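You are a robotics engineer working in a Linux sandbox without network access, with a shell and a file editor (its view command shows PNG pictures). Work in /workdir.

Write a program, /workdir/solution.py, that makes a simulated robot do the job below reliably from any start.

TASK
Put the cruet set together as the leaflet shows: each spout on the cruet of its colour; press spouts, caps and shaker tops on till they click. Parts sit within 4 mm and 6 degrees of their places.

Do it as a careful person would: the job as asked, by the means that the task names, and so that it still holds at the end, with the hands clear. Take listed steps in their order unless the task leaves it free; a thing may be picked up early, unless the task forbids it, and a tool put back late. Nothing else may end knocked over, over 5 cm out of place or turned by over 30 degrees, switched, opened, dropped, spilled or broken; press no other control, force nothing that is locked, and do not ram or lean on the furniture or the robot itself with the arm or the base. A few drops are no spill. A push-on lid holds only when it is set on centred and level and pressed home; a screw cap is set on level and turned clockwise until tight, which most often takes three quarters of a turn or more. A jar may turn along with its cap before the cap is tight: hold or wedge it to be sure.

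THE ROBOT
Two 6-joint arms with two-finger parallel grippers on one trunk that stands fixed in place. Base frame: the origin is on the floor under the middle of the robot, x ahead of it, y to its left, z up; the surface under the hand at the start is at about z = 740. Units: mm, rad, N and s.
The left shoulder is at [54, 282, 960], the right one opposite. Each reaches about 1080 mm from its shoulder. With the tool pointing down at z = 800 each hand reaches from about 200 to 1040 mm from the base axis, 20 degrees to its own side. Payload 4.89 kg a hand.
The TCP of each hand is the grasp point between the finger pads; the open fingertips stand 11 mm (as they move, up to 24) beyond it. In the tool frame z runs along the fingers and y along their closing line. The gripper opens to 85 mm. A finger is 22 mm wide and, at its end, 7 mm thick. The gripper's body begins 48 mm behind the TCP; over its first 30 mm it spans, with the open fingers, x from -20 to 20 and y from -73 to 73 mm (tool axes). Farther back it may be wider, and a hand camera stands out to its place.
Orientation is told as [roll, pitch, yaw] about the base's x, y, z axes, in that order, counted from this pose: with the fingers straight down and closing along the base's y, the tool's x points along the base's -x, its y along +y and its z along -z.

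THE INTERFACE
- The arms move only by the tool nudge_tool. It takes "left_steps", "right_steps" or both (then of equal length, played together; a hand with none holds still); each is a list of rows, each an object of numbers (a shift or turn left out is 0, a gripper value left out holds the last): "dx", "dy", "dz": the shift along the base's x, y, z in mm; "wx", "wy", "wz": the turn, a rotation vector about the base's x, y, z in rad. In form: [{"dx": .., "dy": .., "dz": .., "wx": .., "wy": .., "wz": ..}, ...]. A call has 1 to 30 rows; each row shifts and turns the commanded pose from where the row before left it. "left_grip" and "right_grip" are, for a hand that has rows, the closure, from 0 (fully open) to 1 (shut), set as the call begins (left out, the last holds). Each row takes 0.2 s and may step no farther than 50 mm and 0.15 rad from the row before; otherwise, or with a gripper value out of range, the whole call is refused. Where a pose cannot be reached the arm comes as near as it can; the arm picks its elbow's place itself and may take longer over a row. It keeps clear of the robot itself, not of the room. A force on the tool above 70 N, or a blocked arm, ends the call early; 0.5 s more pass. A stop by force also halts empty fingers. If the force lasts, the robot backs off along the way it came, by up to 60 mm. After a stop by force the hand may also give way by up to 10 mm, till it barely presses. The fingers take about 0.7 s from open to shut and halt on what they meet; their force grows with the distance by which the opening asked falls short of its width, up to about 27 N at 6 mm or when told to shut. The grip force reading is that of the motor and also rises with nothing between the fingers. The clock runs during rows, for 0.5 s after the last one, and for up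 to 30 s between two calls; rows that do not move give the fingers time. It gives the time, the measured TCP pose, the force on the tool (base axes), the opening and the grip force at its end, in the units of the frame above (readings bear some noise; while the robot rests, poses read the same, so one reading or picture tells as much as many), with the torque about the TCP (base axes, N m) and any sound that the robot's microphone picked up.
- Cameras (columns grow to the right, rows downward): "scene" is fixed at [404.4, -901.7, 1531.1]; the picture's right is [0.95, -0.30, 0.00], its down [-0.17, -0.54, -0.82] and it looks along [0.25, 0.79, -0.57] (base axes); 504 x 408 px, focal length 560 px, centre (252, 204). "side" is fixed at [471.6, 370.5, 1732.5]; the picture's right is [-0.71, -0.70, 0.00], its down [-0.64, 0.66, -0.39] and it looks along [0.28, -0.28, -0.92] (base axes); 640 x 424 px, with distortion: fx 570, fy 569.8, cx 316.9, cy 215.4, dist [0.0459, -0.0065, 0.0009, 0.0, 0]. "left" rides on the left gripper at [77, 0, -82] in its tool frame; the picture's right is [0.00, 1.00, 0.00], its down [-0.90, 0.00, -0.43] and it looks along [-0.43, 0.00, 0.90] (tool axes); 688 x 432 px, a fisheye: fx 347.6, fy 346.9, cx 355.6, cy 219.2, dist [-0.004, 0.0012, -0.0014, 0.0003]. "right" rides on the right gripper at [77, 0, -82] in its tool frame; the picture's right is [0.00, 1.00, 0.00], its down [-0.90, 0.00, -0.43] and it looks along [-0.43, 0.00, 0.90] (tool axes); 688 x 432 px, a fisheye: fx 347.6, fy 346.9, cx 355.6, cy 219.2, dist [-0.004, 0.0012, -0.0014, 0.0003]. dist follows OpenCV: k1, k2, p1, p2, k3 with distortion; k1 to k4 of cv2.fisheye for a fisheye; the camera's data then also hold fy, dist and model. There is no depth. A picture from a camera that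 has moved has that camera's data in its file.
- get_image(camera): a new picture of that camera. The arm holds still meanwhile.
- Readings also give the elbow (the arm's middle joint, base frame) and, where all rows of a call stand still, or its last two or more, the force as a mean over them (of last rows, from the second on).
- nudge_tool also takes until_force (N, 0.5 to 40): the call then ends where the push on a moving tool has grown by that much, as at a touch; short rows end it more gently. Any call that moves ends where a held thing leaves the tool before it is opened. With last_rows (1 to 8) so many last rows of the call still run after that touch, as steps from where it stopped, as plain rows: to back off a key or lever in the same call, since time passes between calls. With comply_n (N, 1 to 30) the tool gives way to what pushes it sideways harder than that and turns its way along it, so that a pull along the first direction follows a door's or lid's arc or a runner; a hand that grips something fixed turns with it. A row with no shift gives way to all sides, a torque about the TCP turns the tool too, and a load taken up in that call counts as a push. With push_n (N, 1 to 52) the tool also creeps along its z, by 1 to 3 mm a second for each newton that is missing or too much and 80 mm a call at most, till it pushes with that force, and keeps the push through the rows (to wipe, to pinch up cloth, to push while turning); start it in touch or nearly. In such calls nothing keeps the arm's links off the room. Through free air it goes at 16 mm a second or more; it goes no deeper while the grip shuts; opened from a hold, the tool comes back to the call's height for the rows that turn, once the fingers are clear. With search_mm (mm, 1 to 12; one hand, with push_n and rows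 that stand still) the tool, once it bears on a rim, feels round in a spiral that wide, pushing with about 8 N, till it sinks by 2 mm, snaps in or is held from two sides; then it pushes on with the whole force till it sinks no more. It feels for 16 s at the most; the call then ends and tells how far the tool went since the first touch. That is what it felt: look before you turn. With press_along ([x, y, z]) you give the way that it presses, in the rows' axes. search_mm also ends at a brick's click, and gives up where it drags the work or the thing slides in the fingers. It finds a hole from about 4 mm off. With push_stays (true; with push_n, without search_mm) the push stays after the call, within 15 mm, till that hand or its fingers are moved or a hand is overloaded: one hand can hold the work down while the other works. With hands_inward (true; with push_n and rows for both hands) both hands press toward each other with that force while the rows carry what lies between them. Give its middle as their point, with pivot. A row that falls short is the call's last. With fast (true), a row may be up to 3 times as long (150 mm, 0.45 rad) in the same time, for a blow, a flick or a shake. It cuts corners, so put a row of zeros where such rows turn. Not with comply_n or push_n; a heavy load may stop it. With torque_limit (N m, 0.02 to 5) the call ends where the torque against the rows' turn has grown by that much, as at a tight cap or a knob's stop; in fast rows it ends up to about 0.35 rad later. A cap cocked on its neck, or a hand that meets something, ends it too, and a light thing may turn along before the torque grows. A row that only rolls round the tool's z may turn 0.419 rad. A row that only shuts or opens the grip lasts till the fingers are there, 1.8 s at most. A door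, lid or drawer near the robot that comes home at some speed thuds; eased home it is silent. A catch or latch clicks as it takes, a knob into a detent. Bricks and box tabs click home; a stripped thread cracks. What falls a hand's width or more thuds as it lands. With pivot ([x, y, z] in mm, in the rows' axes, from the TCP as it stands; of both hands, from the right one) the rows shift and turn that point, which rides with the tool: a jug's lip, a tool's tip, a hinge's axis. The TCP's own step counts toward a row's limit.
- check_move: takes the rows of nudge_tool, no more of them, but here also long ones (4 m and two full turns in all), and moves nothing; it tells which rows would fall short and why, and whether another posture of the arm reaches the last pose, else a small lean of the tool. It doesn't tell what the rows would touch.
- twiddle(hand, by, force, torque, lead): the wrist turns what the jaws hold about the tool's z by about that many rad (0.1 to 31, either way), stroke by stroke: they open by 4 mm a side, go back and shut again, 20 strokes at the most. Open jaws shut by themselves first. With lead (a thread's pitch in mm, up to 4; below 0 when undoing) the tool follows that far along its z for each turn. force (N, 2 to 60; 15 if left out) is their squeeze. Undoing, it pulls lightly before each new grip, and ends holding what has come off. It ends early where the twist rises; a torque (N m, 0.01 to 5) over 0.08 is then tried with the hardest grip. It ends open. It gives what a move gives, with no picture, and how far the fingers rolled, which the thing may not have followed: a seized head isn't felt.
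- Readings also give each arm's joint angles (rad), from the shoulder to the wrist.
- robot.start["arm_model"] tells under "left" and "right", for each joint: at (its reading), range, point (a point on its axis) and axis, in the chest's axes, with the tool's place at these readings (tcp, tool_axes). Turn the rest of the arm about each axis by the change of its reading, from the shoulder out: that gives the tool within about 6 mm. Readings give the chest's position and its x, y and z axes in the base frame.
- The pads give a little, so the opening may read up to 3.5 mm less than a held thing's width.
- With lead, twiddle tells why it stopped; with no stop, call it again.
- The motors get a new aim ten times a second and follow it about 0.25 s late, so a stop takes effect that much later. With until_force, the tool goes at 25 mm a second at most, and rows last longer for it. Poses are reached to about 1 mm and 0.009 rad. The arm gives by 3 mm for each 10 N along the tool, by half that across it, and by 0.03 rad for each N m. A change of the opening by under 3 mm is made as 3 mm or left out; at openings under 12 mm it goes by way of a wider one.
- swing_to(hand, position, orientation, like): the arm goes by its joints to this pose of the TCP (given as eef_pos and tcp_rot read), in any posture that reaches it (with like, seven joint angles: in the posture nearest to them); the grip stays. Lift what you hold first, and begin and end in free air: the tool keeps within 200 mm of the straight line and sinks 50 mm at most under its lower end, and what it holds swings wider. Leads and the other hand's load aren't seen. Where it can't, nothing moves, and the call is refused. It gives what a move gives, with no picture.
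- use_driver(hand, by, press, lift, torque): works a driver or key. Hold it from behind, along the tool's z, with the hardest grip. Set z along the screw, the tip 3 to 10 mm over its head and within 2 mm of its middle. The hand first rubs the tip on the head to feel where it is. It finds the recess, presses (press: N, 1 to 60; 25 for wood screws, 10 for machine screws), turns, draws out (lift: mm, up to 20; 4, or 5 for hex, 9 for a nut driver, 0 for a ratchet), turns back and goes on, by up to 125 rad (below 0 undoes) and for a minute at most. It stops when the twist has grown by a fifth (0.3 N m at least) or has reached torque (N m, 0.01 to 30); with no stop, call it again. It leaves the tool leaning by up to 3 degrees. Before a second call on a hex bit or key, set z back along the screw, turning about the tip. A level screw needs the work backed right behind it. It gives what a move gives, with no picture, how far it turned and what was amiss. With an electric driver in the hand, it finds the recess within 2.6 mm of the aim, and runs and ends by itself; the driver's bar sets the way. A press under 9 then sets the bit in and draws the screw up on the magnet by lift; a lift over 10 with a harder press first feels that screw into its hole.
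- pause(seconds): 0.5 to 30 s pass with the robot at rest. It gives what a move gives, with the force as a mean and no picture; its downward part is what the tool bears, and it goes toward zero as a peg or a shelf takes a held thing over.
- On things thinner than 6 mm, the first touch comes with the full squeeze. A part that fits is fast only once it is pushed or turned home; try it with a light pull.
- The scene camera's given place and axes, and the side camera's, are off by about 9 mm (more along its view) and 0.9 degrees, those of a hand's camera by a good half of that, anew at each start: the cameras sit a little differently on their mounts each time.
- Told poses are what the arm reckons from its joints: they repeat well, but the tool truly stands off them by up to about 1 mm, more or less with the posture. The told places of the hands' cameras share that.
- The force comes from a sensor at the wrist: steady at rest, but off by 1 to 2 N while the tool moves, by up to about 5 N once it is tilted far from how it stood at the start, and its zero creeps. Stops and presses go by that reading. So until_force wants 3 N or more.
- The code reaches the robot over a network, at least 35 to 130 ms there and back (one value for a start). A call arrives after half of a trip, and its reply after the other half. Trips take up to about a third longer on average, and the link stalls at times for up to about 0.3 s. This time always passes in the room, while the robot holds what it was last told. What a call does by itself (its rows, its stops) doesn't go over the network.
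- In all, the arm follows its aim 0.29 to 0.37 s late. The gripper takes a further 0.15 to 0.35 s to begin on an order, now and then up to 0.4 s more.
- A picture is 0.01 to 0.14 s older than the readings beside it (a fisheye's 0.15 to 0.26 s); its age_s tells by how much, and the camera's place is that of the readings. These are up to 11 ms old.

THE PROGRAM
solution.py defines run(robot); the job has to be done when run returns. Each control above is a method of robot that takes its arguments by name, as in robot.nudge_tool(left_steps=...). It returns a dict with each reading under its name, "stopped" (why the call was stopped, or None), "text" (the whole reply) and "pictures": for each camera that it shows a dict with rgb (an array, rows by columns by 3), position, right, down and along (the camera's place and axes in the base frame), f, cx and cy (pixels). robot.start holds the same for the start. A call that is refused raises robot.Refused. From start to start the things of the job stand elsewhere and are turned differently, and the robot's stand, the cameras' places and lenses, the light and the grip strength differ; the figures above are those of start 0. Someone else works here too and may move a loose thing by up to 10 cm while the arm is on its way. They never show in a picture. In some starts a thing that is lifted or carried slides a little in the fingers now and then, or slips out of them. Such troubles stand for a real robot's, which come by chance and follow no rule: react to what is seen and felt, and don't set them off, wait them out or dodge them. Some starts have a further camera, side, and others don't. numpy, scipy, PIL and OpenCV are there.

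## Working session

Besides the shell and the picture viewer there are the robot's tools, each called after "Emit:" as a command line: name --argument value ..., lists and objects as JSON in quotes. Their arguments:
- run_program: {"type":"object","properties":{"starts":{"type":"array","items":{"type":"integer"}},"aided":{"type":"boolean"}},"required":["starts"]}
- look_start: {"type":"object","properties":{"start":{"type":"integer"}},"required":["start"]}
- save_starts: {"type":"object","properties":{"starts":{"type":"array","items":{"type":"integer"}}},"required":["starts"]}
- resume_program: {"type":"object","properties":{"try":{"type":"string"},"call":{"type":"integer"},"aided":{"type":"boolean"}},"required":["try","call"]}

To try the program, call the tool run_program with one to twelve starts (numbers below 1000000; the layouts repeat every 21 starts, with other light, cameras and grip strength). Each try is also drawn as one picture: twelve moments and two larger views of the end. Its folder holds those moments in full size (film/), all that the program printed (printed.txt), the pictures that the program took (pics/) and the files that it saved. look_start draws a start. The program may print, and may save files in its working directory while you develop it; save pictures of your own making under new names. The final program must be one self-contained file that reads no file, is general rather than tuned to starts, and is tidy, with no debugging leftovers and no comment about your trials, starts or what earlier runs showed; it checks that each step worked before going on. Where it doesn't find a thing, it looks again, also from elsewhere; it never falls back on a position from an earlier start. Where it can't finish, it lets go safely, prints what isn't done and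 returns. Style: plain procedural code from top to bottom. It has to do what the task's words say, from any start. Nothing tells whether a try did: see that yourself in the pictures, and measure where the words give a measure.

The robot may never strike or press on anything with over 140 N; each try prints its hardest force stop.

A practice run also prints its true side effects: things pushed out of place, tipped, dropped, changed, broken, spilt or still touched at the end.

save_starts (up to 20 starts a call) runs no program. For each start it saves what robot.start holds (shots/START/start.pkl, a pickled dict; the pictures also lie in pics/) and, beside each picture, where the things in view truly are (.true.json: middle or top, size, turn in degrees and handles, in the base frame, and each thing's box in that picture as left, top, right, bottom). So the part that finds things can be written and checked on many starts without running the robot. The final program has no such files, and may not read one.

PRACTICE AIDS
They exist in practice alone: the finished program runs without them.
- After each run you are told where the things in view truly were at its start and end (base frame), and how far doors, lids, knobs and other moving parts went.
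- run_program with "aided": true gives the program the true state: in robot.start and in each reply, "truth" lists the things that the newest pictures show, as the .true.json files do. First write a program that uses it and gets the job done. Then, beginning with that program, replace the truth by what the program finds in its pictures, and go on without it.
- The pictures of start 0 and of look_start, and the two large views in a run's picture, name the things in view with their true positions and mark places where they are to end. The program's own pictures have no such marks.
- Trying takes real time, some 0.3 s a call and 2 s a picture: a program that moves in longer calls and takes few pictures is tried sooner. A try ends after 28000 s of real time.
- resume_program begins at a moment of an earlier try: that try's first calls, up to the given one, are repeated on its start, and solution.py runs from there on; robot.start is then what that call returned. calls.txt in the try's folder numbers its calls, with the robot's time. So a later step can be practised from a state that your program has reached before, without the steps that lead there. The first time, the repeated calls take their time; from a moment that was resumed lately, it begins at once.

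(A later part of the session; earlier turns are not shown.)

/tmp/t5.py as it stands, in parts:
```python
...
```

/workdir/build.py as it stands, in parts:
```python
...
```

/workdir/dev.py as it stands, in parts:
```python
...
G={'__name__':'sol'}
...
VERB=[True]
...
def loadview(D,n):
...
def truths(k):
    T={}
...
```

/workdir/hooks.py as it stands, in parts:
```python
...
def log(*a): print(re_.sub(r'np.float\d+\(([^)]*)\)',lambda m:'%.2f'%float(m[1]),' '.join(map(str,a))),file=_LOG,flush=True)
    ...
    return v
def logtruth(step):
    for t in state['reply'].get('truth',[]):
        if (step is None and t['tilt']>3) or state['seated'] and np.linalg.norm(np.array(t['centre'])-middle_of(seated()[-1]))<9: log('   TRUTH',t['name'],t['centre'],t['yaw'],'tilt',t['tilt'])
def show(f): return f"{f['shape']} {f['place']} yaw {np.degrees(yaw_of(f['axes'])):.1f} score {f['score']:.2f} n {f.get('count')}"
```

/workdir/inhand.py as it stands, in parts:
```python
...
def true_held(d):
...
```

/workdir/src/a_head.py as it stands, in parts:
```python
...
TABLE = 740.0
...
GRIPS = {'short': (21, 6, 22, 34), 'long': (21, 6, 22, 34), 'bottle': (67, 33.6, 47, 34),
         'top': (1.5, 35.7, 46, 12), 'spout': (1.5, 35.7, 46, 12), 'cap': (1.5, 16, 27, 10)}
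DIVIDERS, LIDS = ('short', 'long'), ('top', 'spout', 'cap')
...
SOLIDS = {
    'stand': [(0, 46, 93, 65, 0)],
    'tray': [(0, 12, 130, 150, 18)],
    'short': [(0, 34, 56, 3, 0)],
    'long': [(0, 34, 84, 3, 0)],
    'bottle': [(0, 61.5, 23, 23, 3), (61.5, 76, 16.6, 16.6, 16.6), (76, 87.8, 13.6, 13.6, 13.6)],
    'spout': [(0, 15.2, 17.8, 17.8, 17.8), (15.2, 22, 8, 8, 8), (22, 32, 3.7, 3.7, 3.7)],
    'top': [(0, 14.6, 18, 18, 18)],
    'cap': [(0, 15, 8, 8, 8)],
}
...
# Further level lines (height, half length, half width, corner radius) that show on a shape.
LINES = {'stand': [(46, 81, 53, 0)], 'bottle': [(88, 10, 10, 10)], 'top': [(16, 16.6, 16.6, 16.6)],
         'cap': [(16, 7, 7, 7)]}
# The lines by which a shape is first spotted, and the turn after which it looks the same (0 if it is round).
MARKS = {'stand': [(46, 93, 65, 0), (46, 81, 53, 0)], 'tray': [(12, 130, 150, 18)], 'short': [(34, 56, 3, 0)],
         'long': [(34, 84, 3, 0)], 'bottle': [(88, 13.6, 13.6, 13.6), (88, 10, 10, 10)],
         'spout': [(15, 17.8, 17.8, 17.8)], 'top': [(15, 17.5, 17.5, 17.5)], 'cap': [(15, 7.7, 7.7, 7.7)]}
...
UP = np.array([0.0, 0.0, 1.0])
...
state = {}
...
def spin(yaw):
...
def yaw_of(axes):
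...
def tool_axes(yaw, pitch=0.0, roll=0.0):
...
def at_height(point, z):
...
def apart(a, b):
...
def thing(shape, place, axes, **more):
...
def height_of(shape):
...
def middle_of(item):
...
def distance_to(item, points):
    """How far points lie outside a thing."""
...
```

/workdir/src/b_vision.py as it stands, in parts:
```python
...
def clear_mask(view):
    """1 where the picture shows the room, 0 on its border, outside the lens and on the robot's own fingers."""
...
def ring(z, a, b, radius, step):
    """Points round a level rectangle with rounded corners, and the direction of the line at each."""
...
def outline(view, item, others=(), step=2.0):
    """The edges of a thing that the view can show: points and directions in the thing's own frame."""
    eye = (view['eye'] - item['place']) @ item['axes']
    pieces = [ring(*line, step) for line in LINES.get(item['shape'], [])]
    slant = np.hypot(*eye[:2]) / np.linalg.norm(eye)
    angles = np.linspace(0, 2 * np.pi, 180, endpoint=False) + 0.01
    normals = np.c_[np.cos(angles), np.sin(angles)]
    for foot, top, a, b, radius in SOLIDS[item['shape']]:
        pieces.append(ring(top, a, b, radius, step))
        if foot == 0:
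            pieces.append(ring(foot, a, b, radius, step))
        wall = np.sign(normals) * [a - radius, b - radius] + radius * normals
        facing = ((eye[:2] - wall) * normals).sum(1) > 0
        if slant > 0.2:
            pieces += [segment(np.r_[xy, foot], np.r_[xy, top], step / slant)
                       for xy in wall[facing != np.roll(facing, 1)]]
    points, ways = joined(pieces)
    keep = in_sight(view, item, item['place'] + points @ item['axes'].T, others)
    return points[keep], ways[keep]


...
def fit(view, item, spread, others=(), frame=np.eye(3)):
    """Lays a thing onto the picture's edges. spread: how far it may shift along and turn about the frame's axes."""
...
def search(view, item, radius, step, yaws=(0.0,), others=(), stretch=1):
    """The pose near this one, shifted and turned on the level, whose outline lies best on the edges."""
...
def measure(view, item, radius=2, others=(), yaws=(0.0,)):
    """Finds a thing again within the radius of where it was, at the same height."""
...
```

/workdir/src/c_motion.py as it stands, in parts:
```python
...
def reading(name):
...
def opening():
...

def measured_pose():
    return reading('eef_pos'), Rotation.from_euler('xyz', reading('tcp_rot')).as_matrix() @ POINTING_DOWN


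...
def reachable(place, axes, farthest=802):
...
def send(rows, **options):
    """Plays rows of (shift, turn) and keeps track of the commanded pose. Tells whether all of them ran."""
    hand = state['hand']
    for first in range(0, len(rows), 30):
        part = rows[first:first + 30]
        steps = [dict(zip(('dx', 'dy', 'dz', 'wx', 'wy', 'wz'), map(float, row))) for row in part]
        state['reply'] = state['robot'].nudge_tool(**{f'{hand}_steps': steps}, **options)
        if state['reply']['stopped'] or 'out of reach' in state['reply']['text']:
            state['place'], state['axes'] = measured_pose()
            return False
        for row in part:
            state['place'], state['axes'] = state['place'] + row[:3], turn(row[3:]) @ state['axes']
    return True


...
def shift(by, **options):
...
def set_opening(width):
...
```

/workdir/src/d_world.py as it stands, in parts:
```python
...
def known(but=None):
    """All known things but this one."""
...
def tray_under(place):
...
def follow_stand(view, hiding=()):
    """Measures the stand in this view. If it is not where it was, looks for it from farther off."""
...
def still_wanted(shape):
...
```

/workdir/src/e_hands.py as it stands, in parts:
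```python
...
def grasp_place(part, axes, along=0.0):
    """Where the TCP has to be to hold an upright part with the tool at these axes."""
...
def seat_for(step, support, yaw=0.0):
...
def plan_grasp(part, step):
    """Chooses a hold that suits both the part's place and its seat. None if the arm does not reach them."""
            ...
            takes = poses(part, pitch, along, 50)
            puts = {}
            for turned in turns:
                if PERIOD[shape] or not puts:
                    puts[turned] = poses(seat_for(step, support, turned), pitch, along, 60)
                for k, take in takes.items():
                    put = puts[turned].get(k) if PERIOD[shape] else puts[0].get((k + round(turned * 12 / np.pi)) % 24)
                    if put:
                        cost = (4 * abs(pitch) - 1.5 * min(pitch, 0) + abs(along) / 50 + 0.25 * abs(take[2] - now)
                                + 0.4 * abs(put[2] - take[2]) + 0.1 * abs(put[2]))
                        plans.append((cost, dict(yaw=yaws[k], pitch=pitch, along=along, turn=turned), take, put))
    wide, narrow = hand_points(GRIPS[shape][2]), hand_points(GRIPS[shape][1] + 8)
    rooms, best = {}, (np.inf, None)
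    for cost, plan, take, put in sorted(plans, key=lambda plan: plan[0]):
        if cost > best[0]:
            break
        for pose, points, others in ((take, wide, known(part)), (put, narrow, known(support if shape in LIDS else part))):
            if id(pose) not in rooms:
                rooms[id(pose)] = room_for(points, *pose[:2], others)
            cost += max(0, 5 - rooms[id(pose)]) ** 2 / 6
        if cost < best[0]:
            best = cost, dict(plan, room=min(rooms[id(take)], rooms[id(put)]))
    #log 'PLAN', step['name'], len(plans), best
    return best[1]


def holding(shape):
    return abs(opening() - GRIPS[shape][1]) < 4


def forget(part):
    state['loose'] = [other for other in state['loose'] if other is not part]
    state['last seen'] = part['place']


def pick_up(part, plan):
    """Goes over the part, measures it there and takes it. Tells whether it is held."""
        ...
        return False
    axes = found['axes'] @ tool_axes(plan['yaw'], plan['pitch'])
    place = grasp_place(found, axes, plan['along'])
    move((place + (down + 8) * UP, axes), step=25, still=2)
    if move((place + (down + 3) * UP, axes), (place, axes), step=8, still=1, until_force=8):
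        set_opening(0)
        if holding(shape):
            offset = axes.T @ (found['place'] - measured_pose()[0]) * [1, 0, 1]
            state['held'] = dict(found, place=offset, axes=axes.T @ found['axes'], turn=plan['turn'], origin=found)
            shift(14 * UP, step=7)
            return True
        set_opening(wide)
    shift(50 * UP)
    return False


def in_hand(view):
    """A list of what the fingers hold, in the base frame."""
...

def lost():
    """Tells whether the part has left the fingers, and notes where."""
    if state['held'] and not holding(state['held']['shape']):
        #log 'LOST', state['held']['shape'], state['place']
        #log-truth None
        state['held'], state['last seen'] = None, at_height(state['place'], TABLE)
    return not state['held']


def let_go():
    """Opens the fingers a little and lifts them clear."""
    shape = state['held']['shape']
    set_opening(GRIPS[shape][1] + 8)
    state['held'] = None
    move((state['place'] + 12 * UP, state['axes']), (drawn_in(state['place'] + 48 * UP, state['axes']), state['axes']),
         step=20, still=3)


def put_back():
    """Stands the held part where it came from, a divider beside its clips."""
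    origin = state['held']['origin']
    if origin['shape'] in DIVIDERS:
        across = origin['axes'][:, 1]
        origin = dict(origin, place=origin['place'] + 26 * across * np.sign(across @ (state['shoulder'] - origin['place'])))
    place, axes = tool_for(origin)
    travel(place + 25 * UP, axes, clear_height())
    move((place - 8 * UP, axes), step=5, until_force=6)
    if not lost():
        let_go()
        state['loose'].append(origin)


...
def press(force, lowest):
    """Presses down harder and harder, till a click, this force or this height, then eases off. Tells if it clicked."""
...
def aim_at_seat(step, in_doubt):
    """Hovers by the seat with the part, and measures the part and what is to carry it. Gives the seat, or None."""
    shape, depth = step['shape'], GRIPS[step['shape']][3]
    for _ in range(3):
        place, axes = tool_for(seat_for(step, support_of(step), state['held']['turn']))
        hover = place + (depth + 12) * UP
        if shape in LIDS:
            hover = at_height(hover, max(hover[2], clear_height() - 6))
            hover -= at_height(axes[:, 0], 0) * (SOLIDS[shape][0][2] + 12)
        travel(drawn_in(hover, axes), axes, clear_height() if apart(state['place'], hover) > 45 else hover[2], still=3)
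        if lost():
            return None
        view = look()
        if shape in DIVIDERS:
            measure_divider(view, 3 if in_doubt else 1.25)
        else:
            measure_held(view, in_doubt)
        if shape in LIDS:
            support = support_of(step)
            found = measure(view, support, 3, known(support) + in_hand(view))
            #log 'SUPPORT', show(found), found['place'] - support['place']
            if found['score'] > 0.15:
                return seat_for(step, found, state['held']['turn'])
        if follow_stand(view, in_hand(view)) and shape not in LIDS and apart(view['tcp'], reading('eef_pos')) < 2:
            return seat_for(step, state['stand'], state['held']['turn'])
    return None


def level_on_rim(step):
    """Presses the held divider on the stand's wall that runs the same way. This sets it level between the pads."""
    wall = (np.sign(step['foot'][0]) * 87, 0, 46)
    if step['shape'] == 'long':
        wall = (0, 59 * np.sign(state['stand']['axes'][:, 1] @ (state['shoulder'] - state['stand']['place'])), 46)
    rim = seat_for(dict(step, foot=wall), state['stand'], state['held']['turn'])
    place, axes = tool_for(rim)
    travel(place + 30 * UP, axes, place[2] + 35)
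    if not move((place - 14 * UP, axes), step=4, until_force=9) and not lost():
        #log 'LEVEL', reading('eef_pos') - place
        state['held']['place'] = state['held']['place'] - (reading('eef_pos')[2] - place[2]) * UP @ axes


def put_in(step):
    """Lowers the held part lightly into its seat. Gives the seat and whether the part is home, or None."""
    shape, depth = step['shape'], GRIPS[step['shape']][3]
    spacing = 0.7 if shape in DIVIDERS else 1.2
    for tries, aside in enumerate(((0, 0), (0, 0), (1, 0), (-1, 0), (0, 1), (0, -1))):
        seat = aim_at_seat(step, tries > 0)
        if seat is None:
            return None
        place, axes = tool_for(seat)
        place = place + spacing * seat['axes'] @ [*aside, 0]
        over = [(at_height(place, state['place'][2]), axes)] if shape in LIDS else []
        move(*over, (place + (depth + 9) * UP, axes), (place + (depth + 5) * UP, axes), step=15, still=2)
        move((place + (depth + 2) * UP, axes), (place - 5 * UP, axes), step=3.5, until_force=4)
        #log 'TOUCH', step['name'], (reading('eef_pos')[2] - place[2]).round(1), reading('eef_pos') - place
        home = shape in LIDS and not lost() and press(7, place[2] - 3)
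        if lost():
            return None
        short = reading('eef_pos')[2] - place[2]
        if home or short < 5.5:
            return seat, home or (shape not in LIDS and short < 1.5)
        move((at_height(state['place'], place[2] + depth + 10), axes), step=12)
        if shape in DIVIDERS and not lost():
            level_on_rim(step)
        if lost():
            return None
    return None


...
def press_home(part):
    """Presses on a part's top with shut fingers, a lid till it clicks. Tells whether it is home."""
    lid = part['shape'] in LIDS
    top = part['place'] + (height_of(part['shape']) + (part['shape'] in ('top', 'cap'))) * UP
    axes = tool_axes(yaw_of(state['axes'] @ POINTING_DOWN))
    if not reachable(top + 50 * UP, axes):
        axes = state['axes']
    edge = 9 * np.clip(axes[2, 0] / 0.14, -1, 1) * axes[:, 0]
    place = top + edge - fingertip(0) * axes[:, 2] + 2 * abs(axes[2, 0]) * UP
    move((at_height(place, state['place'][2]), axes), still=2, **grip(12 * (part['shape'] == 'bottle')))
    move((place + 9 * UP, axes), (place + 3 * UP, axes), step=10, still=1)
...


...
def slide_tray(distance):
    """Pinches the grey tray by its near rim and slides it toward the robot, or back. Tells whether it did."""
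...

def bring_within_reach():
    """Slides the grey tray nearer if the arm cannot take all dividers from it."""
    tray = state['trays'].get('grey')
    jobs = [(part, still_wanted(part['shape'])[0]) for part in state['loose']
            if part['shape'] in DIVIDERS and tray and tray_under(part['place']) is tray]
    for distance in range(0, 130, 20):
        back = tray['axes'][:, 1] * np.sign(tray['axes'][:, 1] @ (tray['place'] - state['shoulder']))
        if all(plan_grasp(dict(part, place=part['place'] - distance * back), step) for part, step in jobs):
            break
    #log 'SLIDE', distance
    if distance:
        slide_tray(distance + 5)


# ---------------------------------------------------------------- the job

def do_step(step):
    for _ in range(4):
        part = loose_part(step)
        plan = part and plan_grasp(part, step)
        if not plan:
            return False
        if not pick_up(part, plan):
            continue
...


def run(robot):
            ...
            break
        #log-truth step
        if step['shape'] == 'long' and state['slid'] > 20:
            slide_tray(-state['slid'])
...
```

View /workdir/v/a.png

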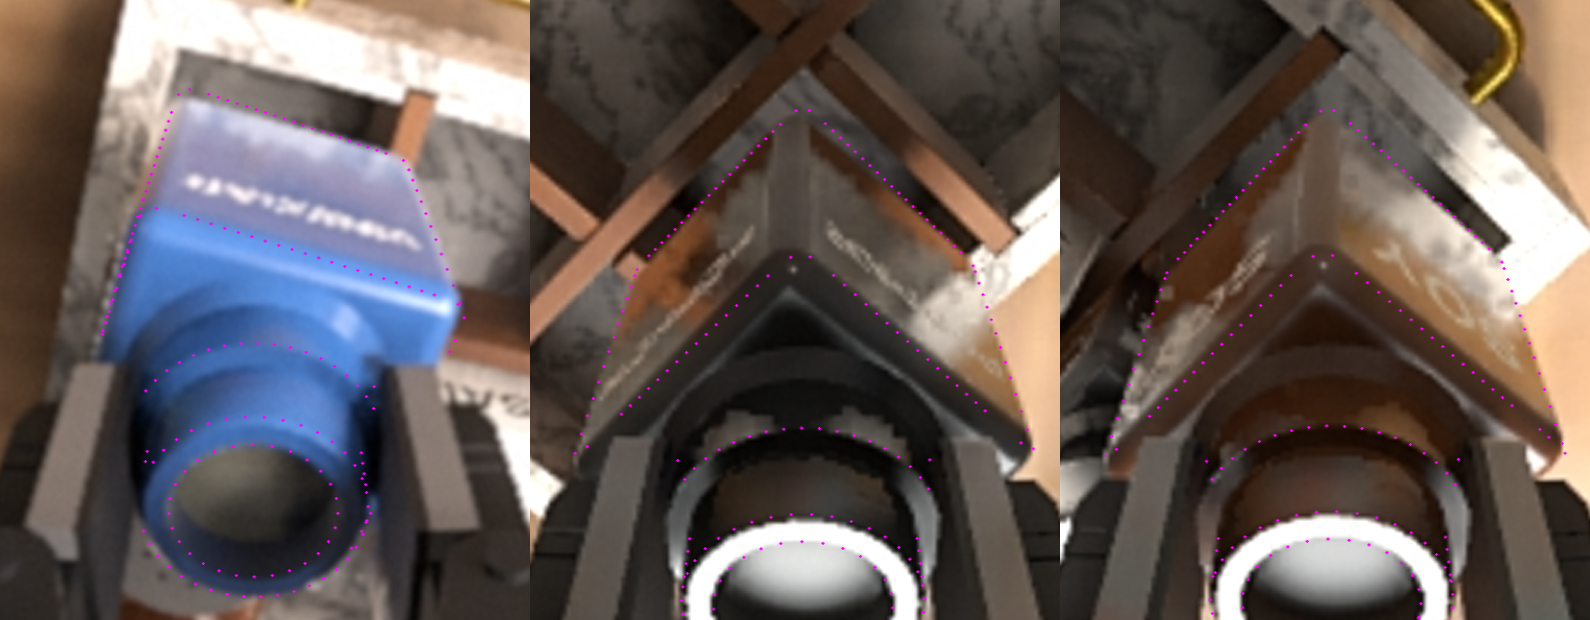

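```bash
cd /workdir && python3 - <<'EOF'
p='/workdir/src/b_vision.py'; s=open(p).read()
s=s.replace('''    for foot, top, a, b, radius in SOLIDS[item['shape']]:
        pieces.append(ring(top, a, b, radius, step))
        if foot == 0:
            pieces.append(ring(foot, a, b, radius, step))
''','''    foot, _, *size = SOLIDS[item['shape']][0]
    pieces.append(ring(foot, *size, step))
    for foot, top, a, b, radius in SOLIDS[item['shape']]:
        pieces.append(ring(top, a, b, radius, step))
''')
open(p,'w').write(s)
EOF
cat > tune.py <<'EOF'
import sys,re,collections,time; sys.path.insert(0,'/workdir')
from inhand import *
VERB[0]=False
shape=sys.argv[1]; data=[]
for D in sorted(glob.glob('/workdir/runs/01[02]_*/')):
    L=open(D+'log.txt').read().split('\n'); n=None
    for i,l in enumerate(L):
        if 'VIEW' in l: n=int(l.split()[-1])
        if l.startswith('====='): step=l[6:]; first=True
        m=re.match(r'(PICK|RESULT).* (\w+) \[(.*?)\] yaw (\S+) score (\S+)',l)
        if m and m[2]==shape and float(m[5])>0.12 and (m[1]=='PICK' or shape!='bottle'):
            v=loadview(D,n); it=thing(shape,[float(x) for x in m[3].split()],spin(np.radians(float(m[4]))))
            t=[t for t in v['truth'] if apart(t['centre'],it['place'])<9]
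            if shape=='bottle':
                if not t: continue
                it['axes']=spin(np.radians(t[0]['yaw']))
            data.append((v,it))
        if l.startswith('HELD') and first:
            first=False; v=loadview(D,n); t,e=true_held(v)
            if e['shape']!=shape or (shape=='bottle' and not t): continue
            if t and abs(t['centre'][2]-middle_of(e)[2])>1.8: continue
            if shape=='bottle': e['axes']=spin(np.radians(t['yaw']))
            data.append((v,e))
data=data[::max(1,len(data)//45)]
for v,_ in data: clear_mask(v); v['rgb']=v['rgb'][:,:,:0]
def build(p):
    if shape=='bottle':
        G['SOLIDS'][shape]=[(p[0],p[1],p[2],p[2],p[3]),(p[1],p[4],p[5],p[5],p[5]),(p[4],p[6],p[7],p[7],p[7])]; G['LINES'][shape]=[(88,p[8],p[8],p[8])]
    if shape=='spout': G['SOLIDS'][shape]=[(p[0],p[1],p[2],p[2],p[2]),(p[1],p[3],p[4],p[4],p[4]),(p[3],p[5],p[6],p[6],p[6])]; G['LINES'][shape]=[(32,p[7],p[7],p[7])]
    if shape in('top','cap'): G['SOLIDS'][shape]=[(p[0],p[1],p[2],p[2],p[2])]; G['LINES'][shape]=[(16,p[3],p[3],p[3])]
p=np.array({'bottle':[0.5,61.5,23,4,76,16.6,87.8,13.6,10],'spout':[0,15.2,17.8,22,8,32,3.7,1.5],'top':[0,14.6,18,16.6],'cap':[0,15,8,7]}[shape],float)
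def ev(p):
    build(p); return np.mean([fit(v,it,[.7,.7,0,0,0,0])['score'] for v,it in data])
best=ev(p); print(len(data),best)
for st in (0.8,0.4,0.2):
    for k in range(len(p)):
        for sg in (1,-1):
            while True:
                q=p.copy(); q[k]+=sg*st
                if q[k]<0: break
                s=ev(q)
                if s>best+3e-4: best,p=s,q
                else: break
print(shape,p,best)
EOF
(python3 tune.py bottle; python3 tune.py cap) & (python3 tune.py spout; python3 tune.py top); wait
```

```text
54 0.2912518842904656
spout [ 0.  14.4 18.  22.   8.  31.   4.1  1.3] 0.3120298675364918
54 0.36753634611765545
top [ 0.  14.4 18.  16.6] 0.36791715108686024
54 0.32240304902747824
bottle [ 1.3 58.9 23.   2.4 76.2 16.6 88.2 12.8 10.4] 0.37463665229302867
50 0.2960125268995762
cap [ 0.  14.6  8.2  6.8] 0.30157665207982065
```

```bash
cd /workdir && python3 - <<'EOF'
p='/workdir/src/a_head.py'; s=open(p).read()
s=s.replace("[(0, 61.5, 23, 23, 3), (61.5, 76, 16.6, 16.6, 16.6), (76, 87.8, 13.6, 13.6, 13.6)]","[(1.3, 59, 23, 23, 2.5), (59, 76.2, 16.6, 16.6, 16.6), (76.2, 88, 12.8, 12.8, 12.8)]")
s=s.replace("[(0, 15.2, 17.8, 17.8, 17.8), (15.2, 22, 8, 8, 8), (22, 32, 3.7, 3.7, 3.7)]","[(0, 14.5, 18, 18, 18), (14.5, 22, 8, 8, 8), (22, 31, 4, 4, 4)]")
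s=s.replace("'top': [(0, 14.6, 18, 18, 18)]","'top': [(0, 14.5, 18, 18, 18)]").replace("'cap': [(0, 15, 8, 8, 8)],","'cap': [(0, 14.6, 8.1, 8.1, 8.1)],")
s=s.replace("'bottle': [(88, 10, 10, 10)], 'top': [(16, 16.6, 16.6, 16.6)],\n         'cap': [(16, 7, 7, 7)]}","'bottle': [(88, 10.4, 10.4, 10.4)], 'spout': [(32, 1.3, 1.3, 1.3)],\n         'top': [(16, 16.6, 16.6, 16.6)], 'cap': [(16, 6.8, 6.8, 6.8)]}")
s=s.replace("'bottle': [(88, 13.6, 13.6, 13.6), (88, 10, 10, 10)]","'bottle': [(88, 13.3, 13.3, 13.3), (88, 10.3, 10.3, 10.3)]")
open(p,'w').write(s)
p='/workdir/src/e_hands.py'; s=open(p).read()
s=s.replace("(height_of(part['shape']) + (part['shape'] in ('top', 'cap'))) * UP","(height_of(part['shape']) + 1.3 * lid) * UP")
open(p,'w').write(s)
EOF
python3 /tmp/t5.py | grep -v " cap "; cat > /tmp/t6.py <<'EOF'
import sys,re; sys.path.insert(0,'/workdir')
from inhand import *
E=[]
for D in sorted(glob.glob('/workdir/runs/01[012]_*/')):
    L=open(D+'log.txt').read().split('\n')
    for i,l in enumerate(L):
        if l.startswith('PICK bottle'):
            v=loadview(D,int(L[i-1].split()[-1])); state.update(v['state']); p=[float(x) for x in re.search(r'\[(.*?)\]',l)[1].split()]
            t=[t for t in v['truth'] if apart(t['centre'],p)<9]
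            if t:
                f=measure(v,thing('bottle',p,spin(np.radians(t[0]['yaw']+2.5))),3,known(),np.arange(-.12,.121,.03))
                E.append((np.degrees(yaw_of(f['axes']))-t[0]['yaw']+45)%90-45)
print(np.sort(np.round(E,1))[[0,1,2,3,4,-5,-4,-3,-2,-1]],np.std(E))
EOF
python3 /tmp/t6.py
```

```text
_start1/ 38 blue bottle 0 False [ 0.14 -0.06  2.51] -0.0 [-0.39  0.14  2.73]
_start1/ 38 blue bottle 4 False [ 0.14 -0.06  2.51] -0.0 [-0.39  0.14  2.73]
_start6/ 31 white shaker top 0 False [1.5  0.02 1.34] 0 None
_start6/ 31 white shaker top 4 False [1.35 0.02 1.55] 0 None
_start6/ 31 white shaker top 0 True [1.5  0.02 1.34] 0 None
start33/ 40 yellow bottle 0 False [ 0.23  0.12 -0.33] -2.1 [0.04 1.62 0.23]
('bottle', 0, False) 55 [ 0.04 -0.01 -0.39 -0.25] [0.34 0.13 0.57 0.73]
('bottle', 4, False) 55 [ 0.04 -0.01 -0.4  -0.21] [0.34 0.13 0.57 0.72]
('cap', 0, False) 34 [ 0.    0.02 -0.36  0.  ] [0.11 0.07 0.78 0.  ]
('cap', 0, True) 34 [ 0.    0.02 -0.36  0.  ] [0.11 0.07 0.78 0.  ]
('cap', 4, False) 34 [ 0.04  0.02 -1.56  0.  ] [0.21 0.07 1.73 0.  ]
('spout', 0, False) 36 [-0.35  0.03 -0.04  0.  ] [0.1  0.14 0.33 0.  ]
('spout', 0, True) 36 [-0.35  0.03 -0.04  0.  ] [0.1  0.14 0.33 0.  ]
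('spout', 4, False) 36 [-0.35  0.03 -0.05  0.  ] [0.11 0.14 0.33 0.  ]
('top', 0, False) 18 [-0.    0.01 -0.25  0.  ] [0.37 0.11 0.44 0.  ]
('top', 0, True) 18 [-0.    0.01 -0.25  0.  ] [0.37 0.11 0.44 0.  ]
('top', 4, False) 18 [-0.    0.01 -0.25  0.  ] [0.34 0.11 0.48 0.  ]
13.43171238899231
[-2.3 -1.9 -1.9 -1.4 -1.2  1.1  1.1  1.1  1.4  2.2] 0.7879959358092054
```

```bash
cd /workdir; cat > /tmp/t7.py <<'EOF'
import sys,re; sys.path.insert(0,'/workdir')
from dev import *
state.update(hand='left',shoulder=np.array([60.,420,960]))
for k in range(20):
    T=truths(k); L=[t for t in T if t['shape']=='long'][0]; S=[t for t in T if t['shape']=='stand'][0]
    back=L['axes'][:,1]*np.sign(L['axes'][:,1]@(L['place']-state['shoulder']))
    def need(pitches,alongs,far=802):
        for d in range(0,300,10):
            it=dict(L,place=L['place']-d*back)
            for p in pitches:
              for a in alongs:
                for y in (0,np.pi):
                    ax=it['axes']@tool_axes(y,p); pl=grasp_place(it,ax,a)
                    if reachable(pl,ax,far) and reachable(pl+50*UP,ax,far+6): return d
    # gap between slid tray and stand
    tr=L['place']-110*back; c=np.array([S['place']+S['axes']@[x,y,0] for x,y in((93,65),(93,-65),(-93,65),(-93,-65),(114,35),(114,-35),(-114,35),(-114,-35))])
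    print(k,need([0,.15,.3],[0]),need([.45],[0]),need([.6],[0]),need([.45],[54,-54]),'gap %.0f'%(np.abs((c-tr)@L['axes'][:,0]).min()-130),end=' | ')
EOF
python3 /tmp/t7.py; grep -h "^SLIDE\|PLAN long" runs/012*/log.txt | cut -c1-110 | awk '/SLIDE/{s=$0; getline; print s, $0}'
```

```text
0 100 80 70 60 gap 47 | 1 0 0 0 0 gap 59 | 2 120 100 90 80 gap 101 | 3 0 0 0 0 gap 39 | 4 0 0 0 0 gap 53 | 5 120 90 70 60 gap 57 | 6 150 130 110 90 gap 35 | 7 120 100 90 70 gap 69 | 8 120 90 70 50 gap 106 | 9 140 120 100 90 gap 109 | 10 110 90 80 60 gap 52 | 11 140 110 90 80 gap 108 | 12 110 80 70 50 gap 47 | 13 0 0 0 0 gap 107 | 14 0 0 0 0 gap 89 | 15 60 30 0 0 gap 21 | 16 80 60 50 50 gap 118 | 17 140 120 100 90 gap 51 | 18 80 60 50 30 gap 55 | 19 110 70 50 30 gap 70 | SLIDE 0 PLAN long divider 24 (0.47, {'yaw': 0.00, 'pitch': 0, 'along': 0, 'turn': 0.00, 'room': 7.73})
SLIDE 100 PLAN long divider 2 (3.04, {'yaw': 3.14, 'pitch': 0.45, 'along': 0, 'turn': 0.00, 'room': 4.36})
SLIDE 0 PLAN long divider 48 (0.56, {'yaw': 0.00, 'pitch': 0, 'along': 0, 'turn': 0.00, 'room': 7.73})
SLIDE 60 PLAN long divider 1 (4.99, {'yaw': 3.14, 'pitch': 0.45, 'along': -54, 'turn': 3.14, 'room': 6.08})
SLIDE 80 PLAN long divider 1 (5.27, {'yaw': 3.14, 'pitch': 0.45, 'along': -54, 'turn': 3.14, 'room': 6.08})
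SLIDE 60 PLAN long divider 2 (3.62, {'yaw': 3.14, 'pitch': 0.45, 'along': -54, 'turn': 0.00, 'room': 6.08})
```

```bash
cd /workdir && python3 - <<'EOF'
def cut(s,a,b,new):
    i=s.index(a); j=s.index(b,i); return s[:i]+new+s[j:]
p='/workdir/src/c_motion.py'; s=open(p).read()
s=s.replace('''        if state['reply']['stopped'] or 'out of reach' in state['reply']['text']:
''','''        if state['held'] and not holding(state['held']['shape']):
            #log 'LOST', state['held']['shape'], reading('eef_pos')
            state['held'], state['last seen'] = None, at_height(reading('eef_pos'), TABLE)
        if state['reply']['stopped'] or 'out of reach' in state['reply']['text']:
''')
s=s.replace('''def measured_pose():''','''def holding(shape):
    return abs(opening() - GRIPS[shape][1]) < 4


def measured_pose():''')
s=s.replace('''    """Plays rows of (shift, turn) and keeps track of the commanded pose. Tells whether all of them ran."""''','''    """Plays rows of (shift, turn), keeping track of the commanded pose and the held part. Tells whether all ran."""''')
open(p,'w').write(s)
p='/workdir/src/e_hands.py'; s=open(p).read()
s=cut(s,'def holding','def forget','')
s=cut(s,'def lost','def let_go','')
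s=s.replace("not lost()","state['held']").replace("if lost():","if not state['held']:")
s=s.replace('''    set_opening(GRIPS[shape][1] + 8)
    state['held'] = None
''','''    state['held'] = None
    set_opening(GRIPS[shape][1] + 8)
''')
s=s.replace("            shift(14 * UP, step=7)\n            return True","            shift(14 * UP, step=7)\n            return bool(state['held'])")
s=s.replace("abs(along) / 50","abs(along) / 20")
s=s.replace("dict(plan, room=min(rooms[id(take)], rooms[id(put)]))","dict(plan, cost=cost)")
s=s.replace("    #log 'PLAN', step['name'], len(plans), best\n","")
s=s.replace("        if not pick_up(part, plan):","        #log 'PLAN', plan\n        if not pick_up(part, plan):")
s=cut(s,"        #log 'TOUCH'","        if home or short","""        #log 'TOUCH', step['name'], (reading('eef_pos')[2] - place[2]).round(1), reading('eef_pos') - place
        #log-truth step
        short = reading('eef_pos')[2] - place[2]
        home = bool(state['held']) and (shape in LIDS or 1.5 < short < 10) and press(7, place[2] - 3)
        if not state['held']:
            return None
        short = reading('eef_pos')[2] - place[2]
""")
s=s.replace("""        place = place + spacing * seat['axes'] @ [*aside, 0]
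""","""        place = place + spacing * seat['axes'] @ [*aside, 0]
""")
s=s.replace('''        if follow_stand(view, in_hand(view)) and shape not in LIDS and apart(view['tcp'], reading('eef_pos')) < 2:
            return seat_for(step, state['stand'], state['held']['turn'])
''','''        seen = follow_stand(view, in_hand(view))
        if not state['held']:
            return None
        if seen and shape not in LIDS and apart(view['tcp'], reading('eef_pos')) < 2:
            return seat_for(step, state['stand'], state['held']['turn'])
''')
s=cut(s,'def bring_within_reach','# ---------------------------------------------------------------- the job','''def bring_within_reach():
    """Slides the grey tray nearer, as far as that gives a better hold of the dividers and keeps clear of the stand."""
    tray, stand = state['trays']['grey'], state['stand']
    back = tray['axes'][:, 1] * np.sign(tray['axes'][:, 1] @ (tray['place'] - state['shoulder']))
    dividers = [part for part in state['loose'] if part['shape'] in DIVIDERS and tray_under(part['place']) is tray]
    corners = stand['place'] + ring(8, 93, 65, 0, 8)[0] @ stand['axes'].T
    costs = {}
    for distance in range(0, 140, 10):
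        if distance and distance_to(dict(tray, place=tray['place'] - distance * back), corners).min() < 6:
            break
        plans = [plan_grasp(dict(part, place=part['place'] - distance * back), still_wanted(part['shape'])[0])
                 for part in dividers]
        costs[distance] = sum(plan['cost'] if plan else 20 for plan in plans) + distance / 30 + 3 * bool(distance)
    distance = min(costs, key=costs.get)
    #log 'SLIDE', distance, np.array(list(costs.values()))
    if distance:
        slide_tray(distance + 4)


''')
s=s.replace("    bring_within_reach()\n    for step","    if state['trays']:\n        bring_within_reach()\n    for step")
s=s.replace("        #log-truth step\n        if step['shape'] == 'long'","        if step['shape'] == 'long'")
open(p,'w').write(s)
p='/workdir/hooks.py'; s=open(p).read()
s=cut(s,'def logtruth','def show','''def logtruth(step):
    h=state['held']
    if h:
        p,ax=measured_pose(); e=dict(h,place=p+ax@h['place'],axes=ax@h['axes'])
        for t in state['reply'].get('truth',[]):
            if np.linalg.norm(np.array(t['centre'])-middle_of(e))<11: log('   TRUTH',t['name'],t['centre'],t['yaw'],'tilt',t['tilt'],'off',ax.T@(t['centre']-middle_of(e)))
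''')
open(p,'w').write(s)
EOF
python3 build.py hooks.py; grep -n "lost()" src/*.py; grep -l "left the tool" runs/*/printed.txt runs/*/log.txt runs/*/calls.txt 2>/dev/null
```

```text
runs/006_start0/log.txt
```

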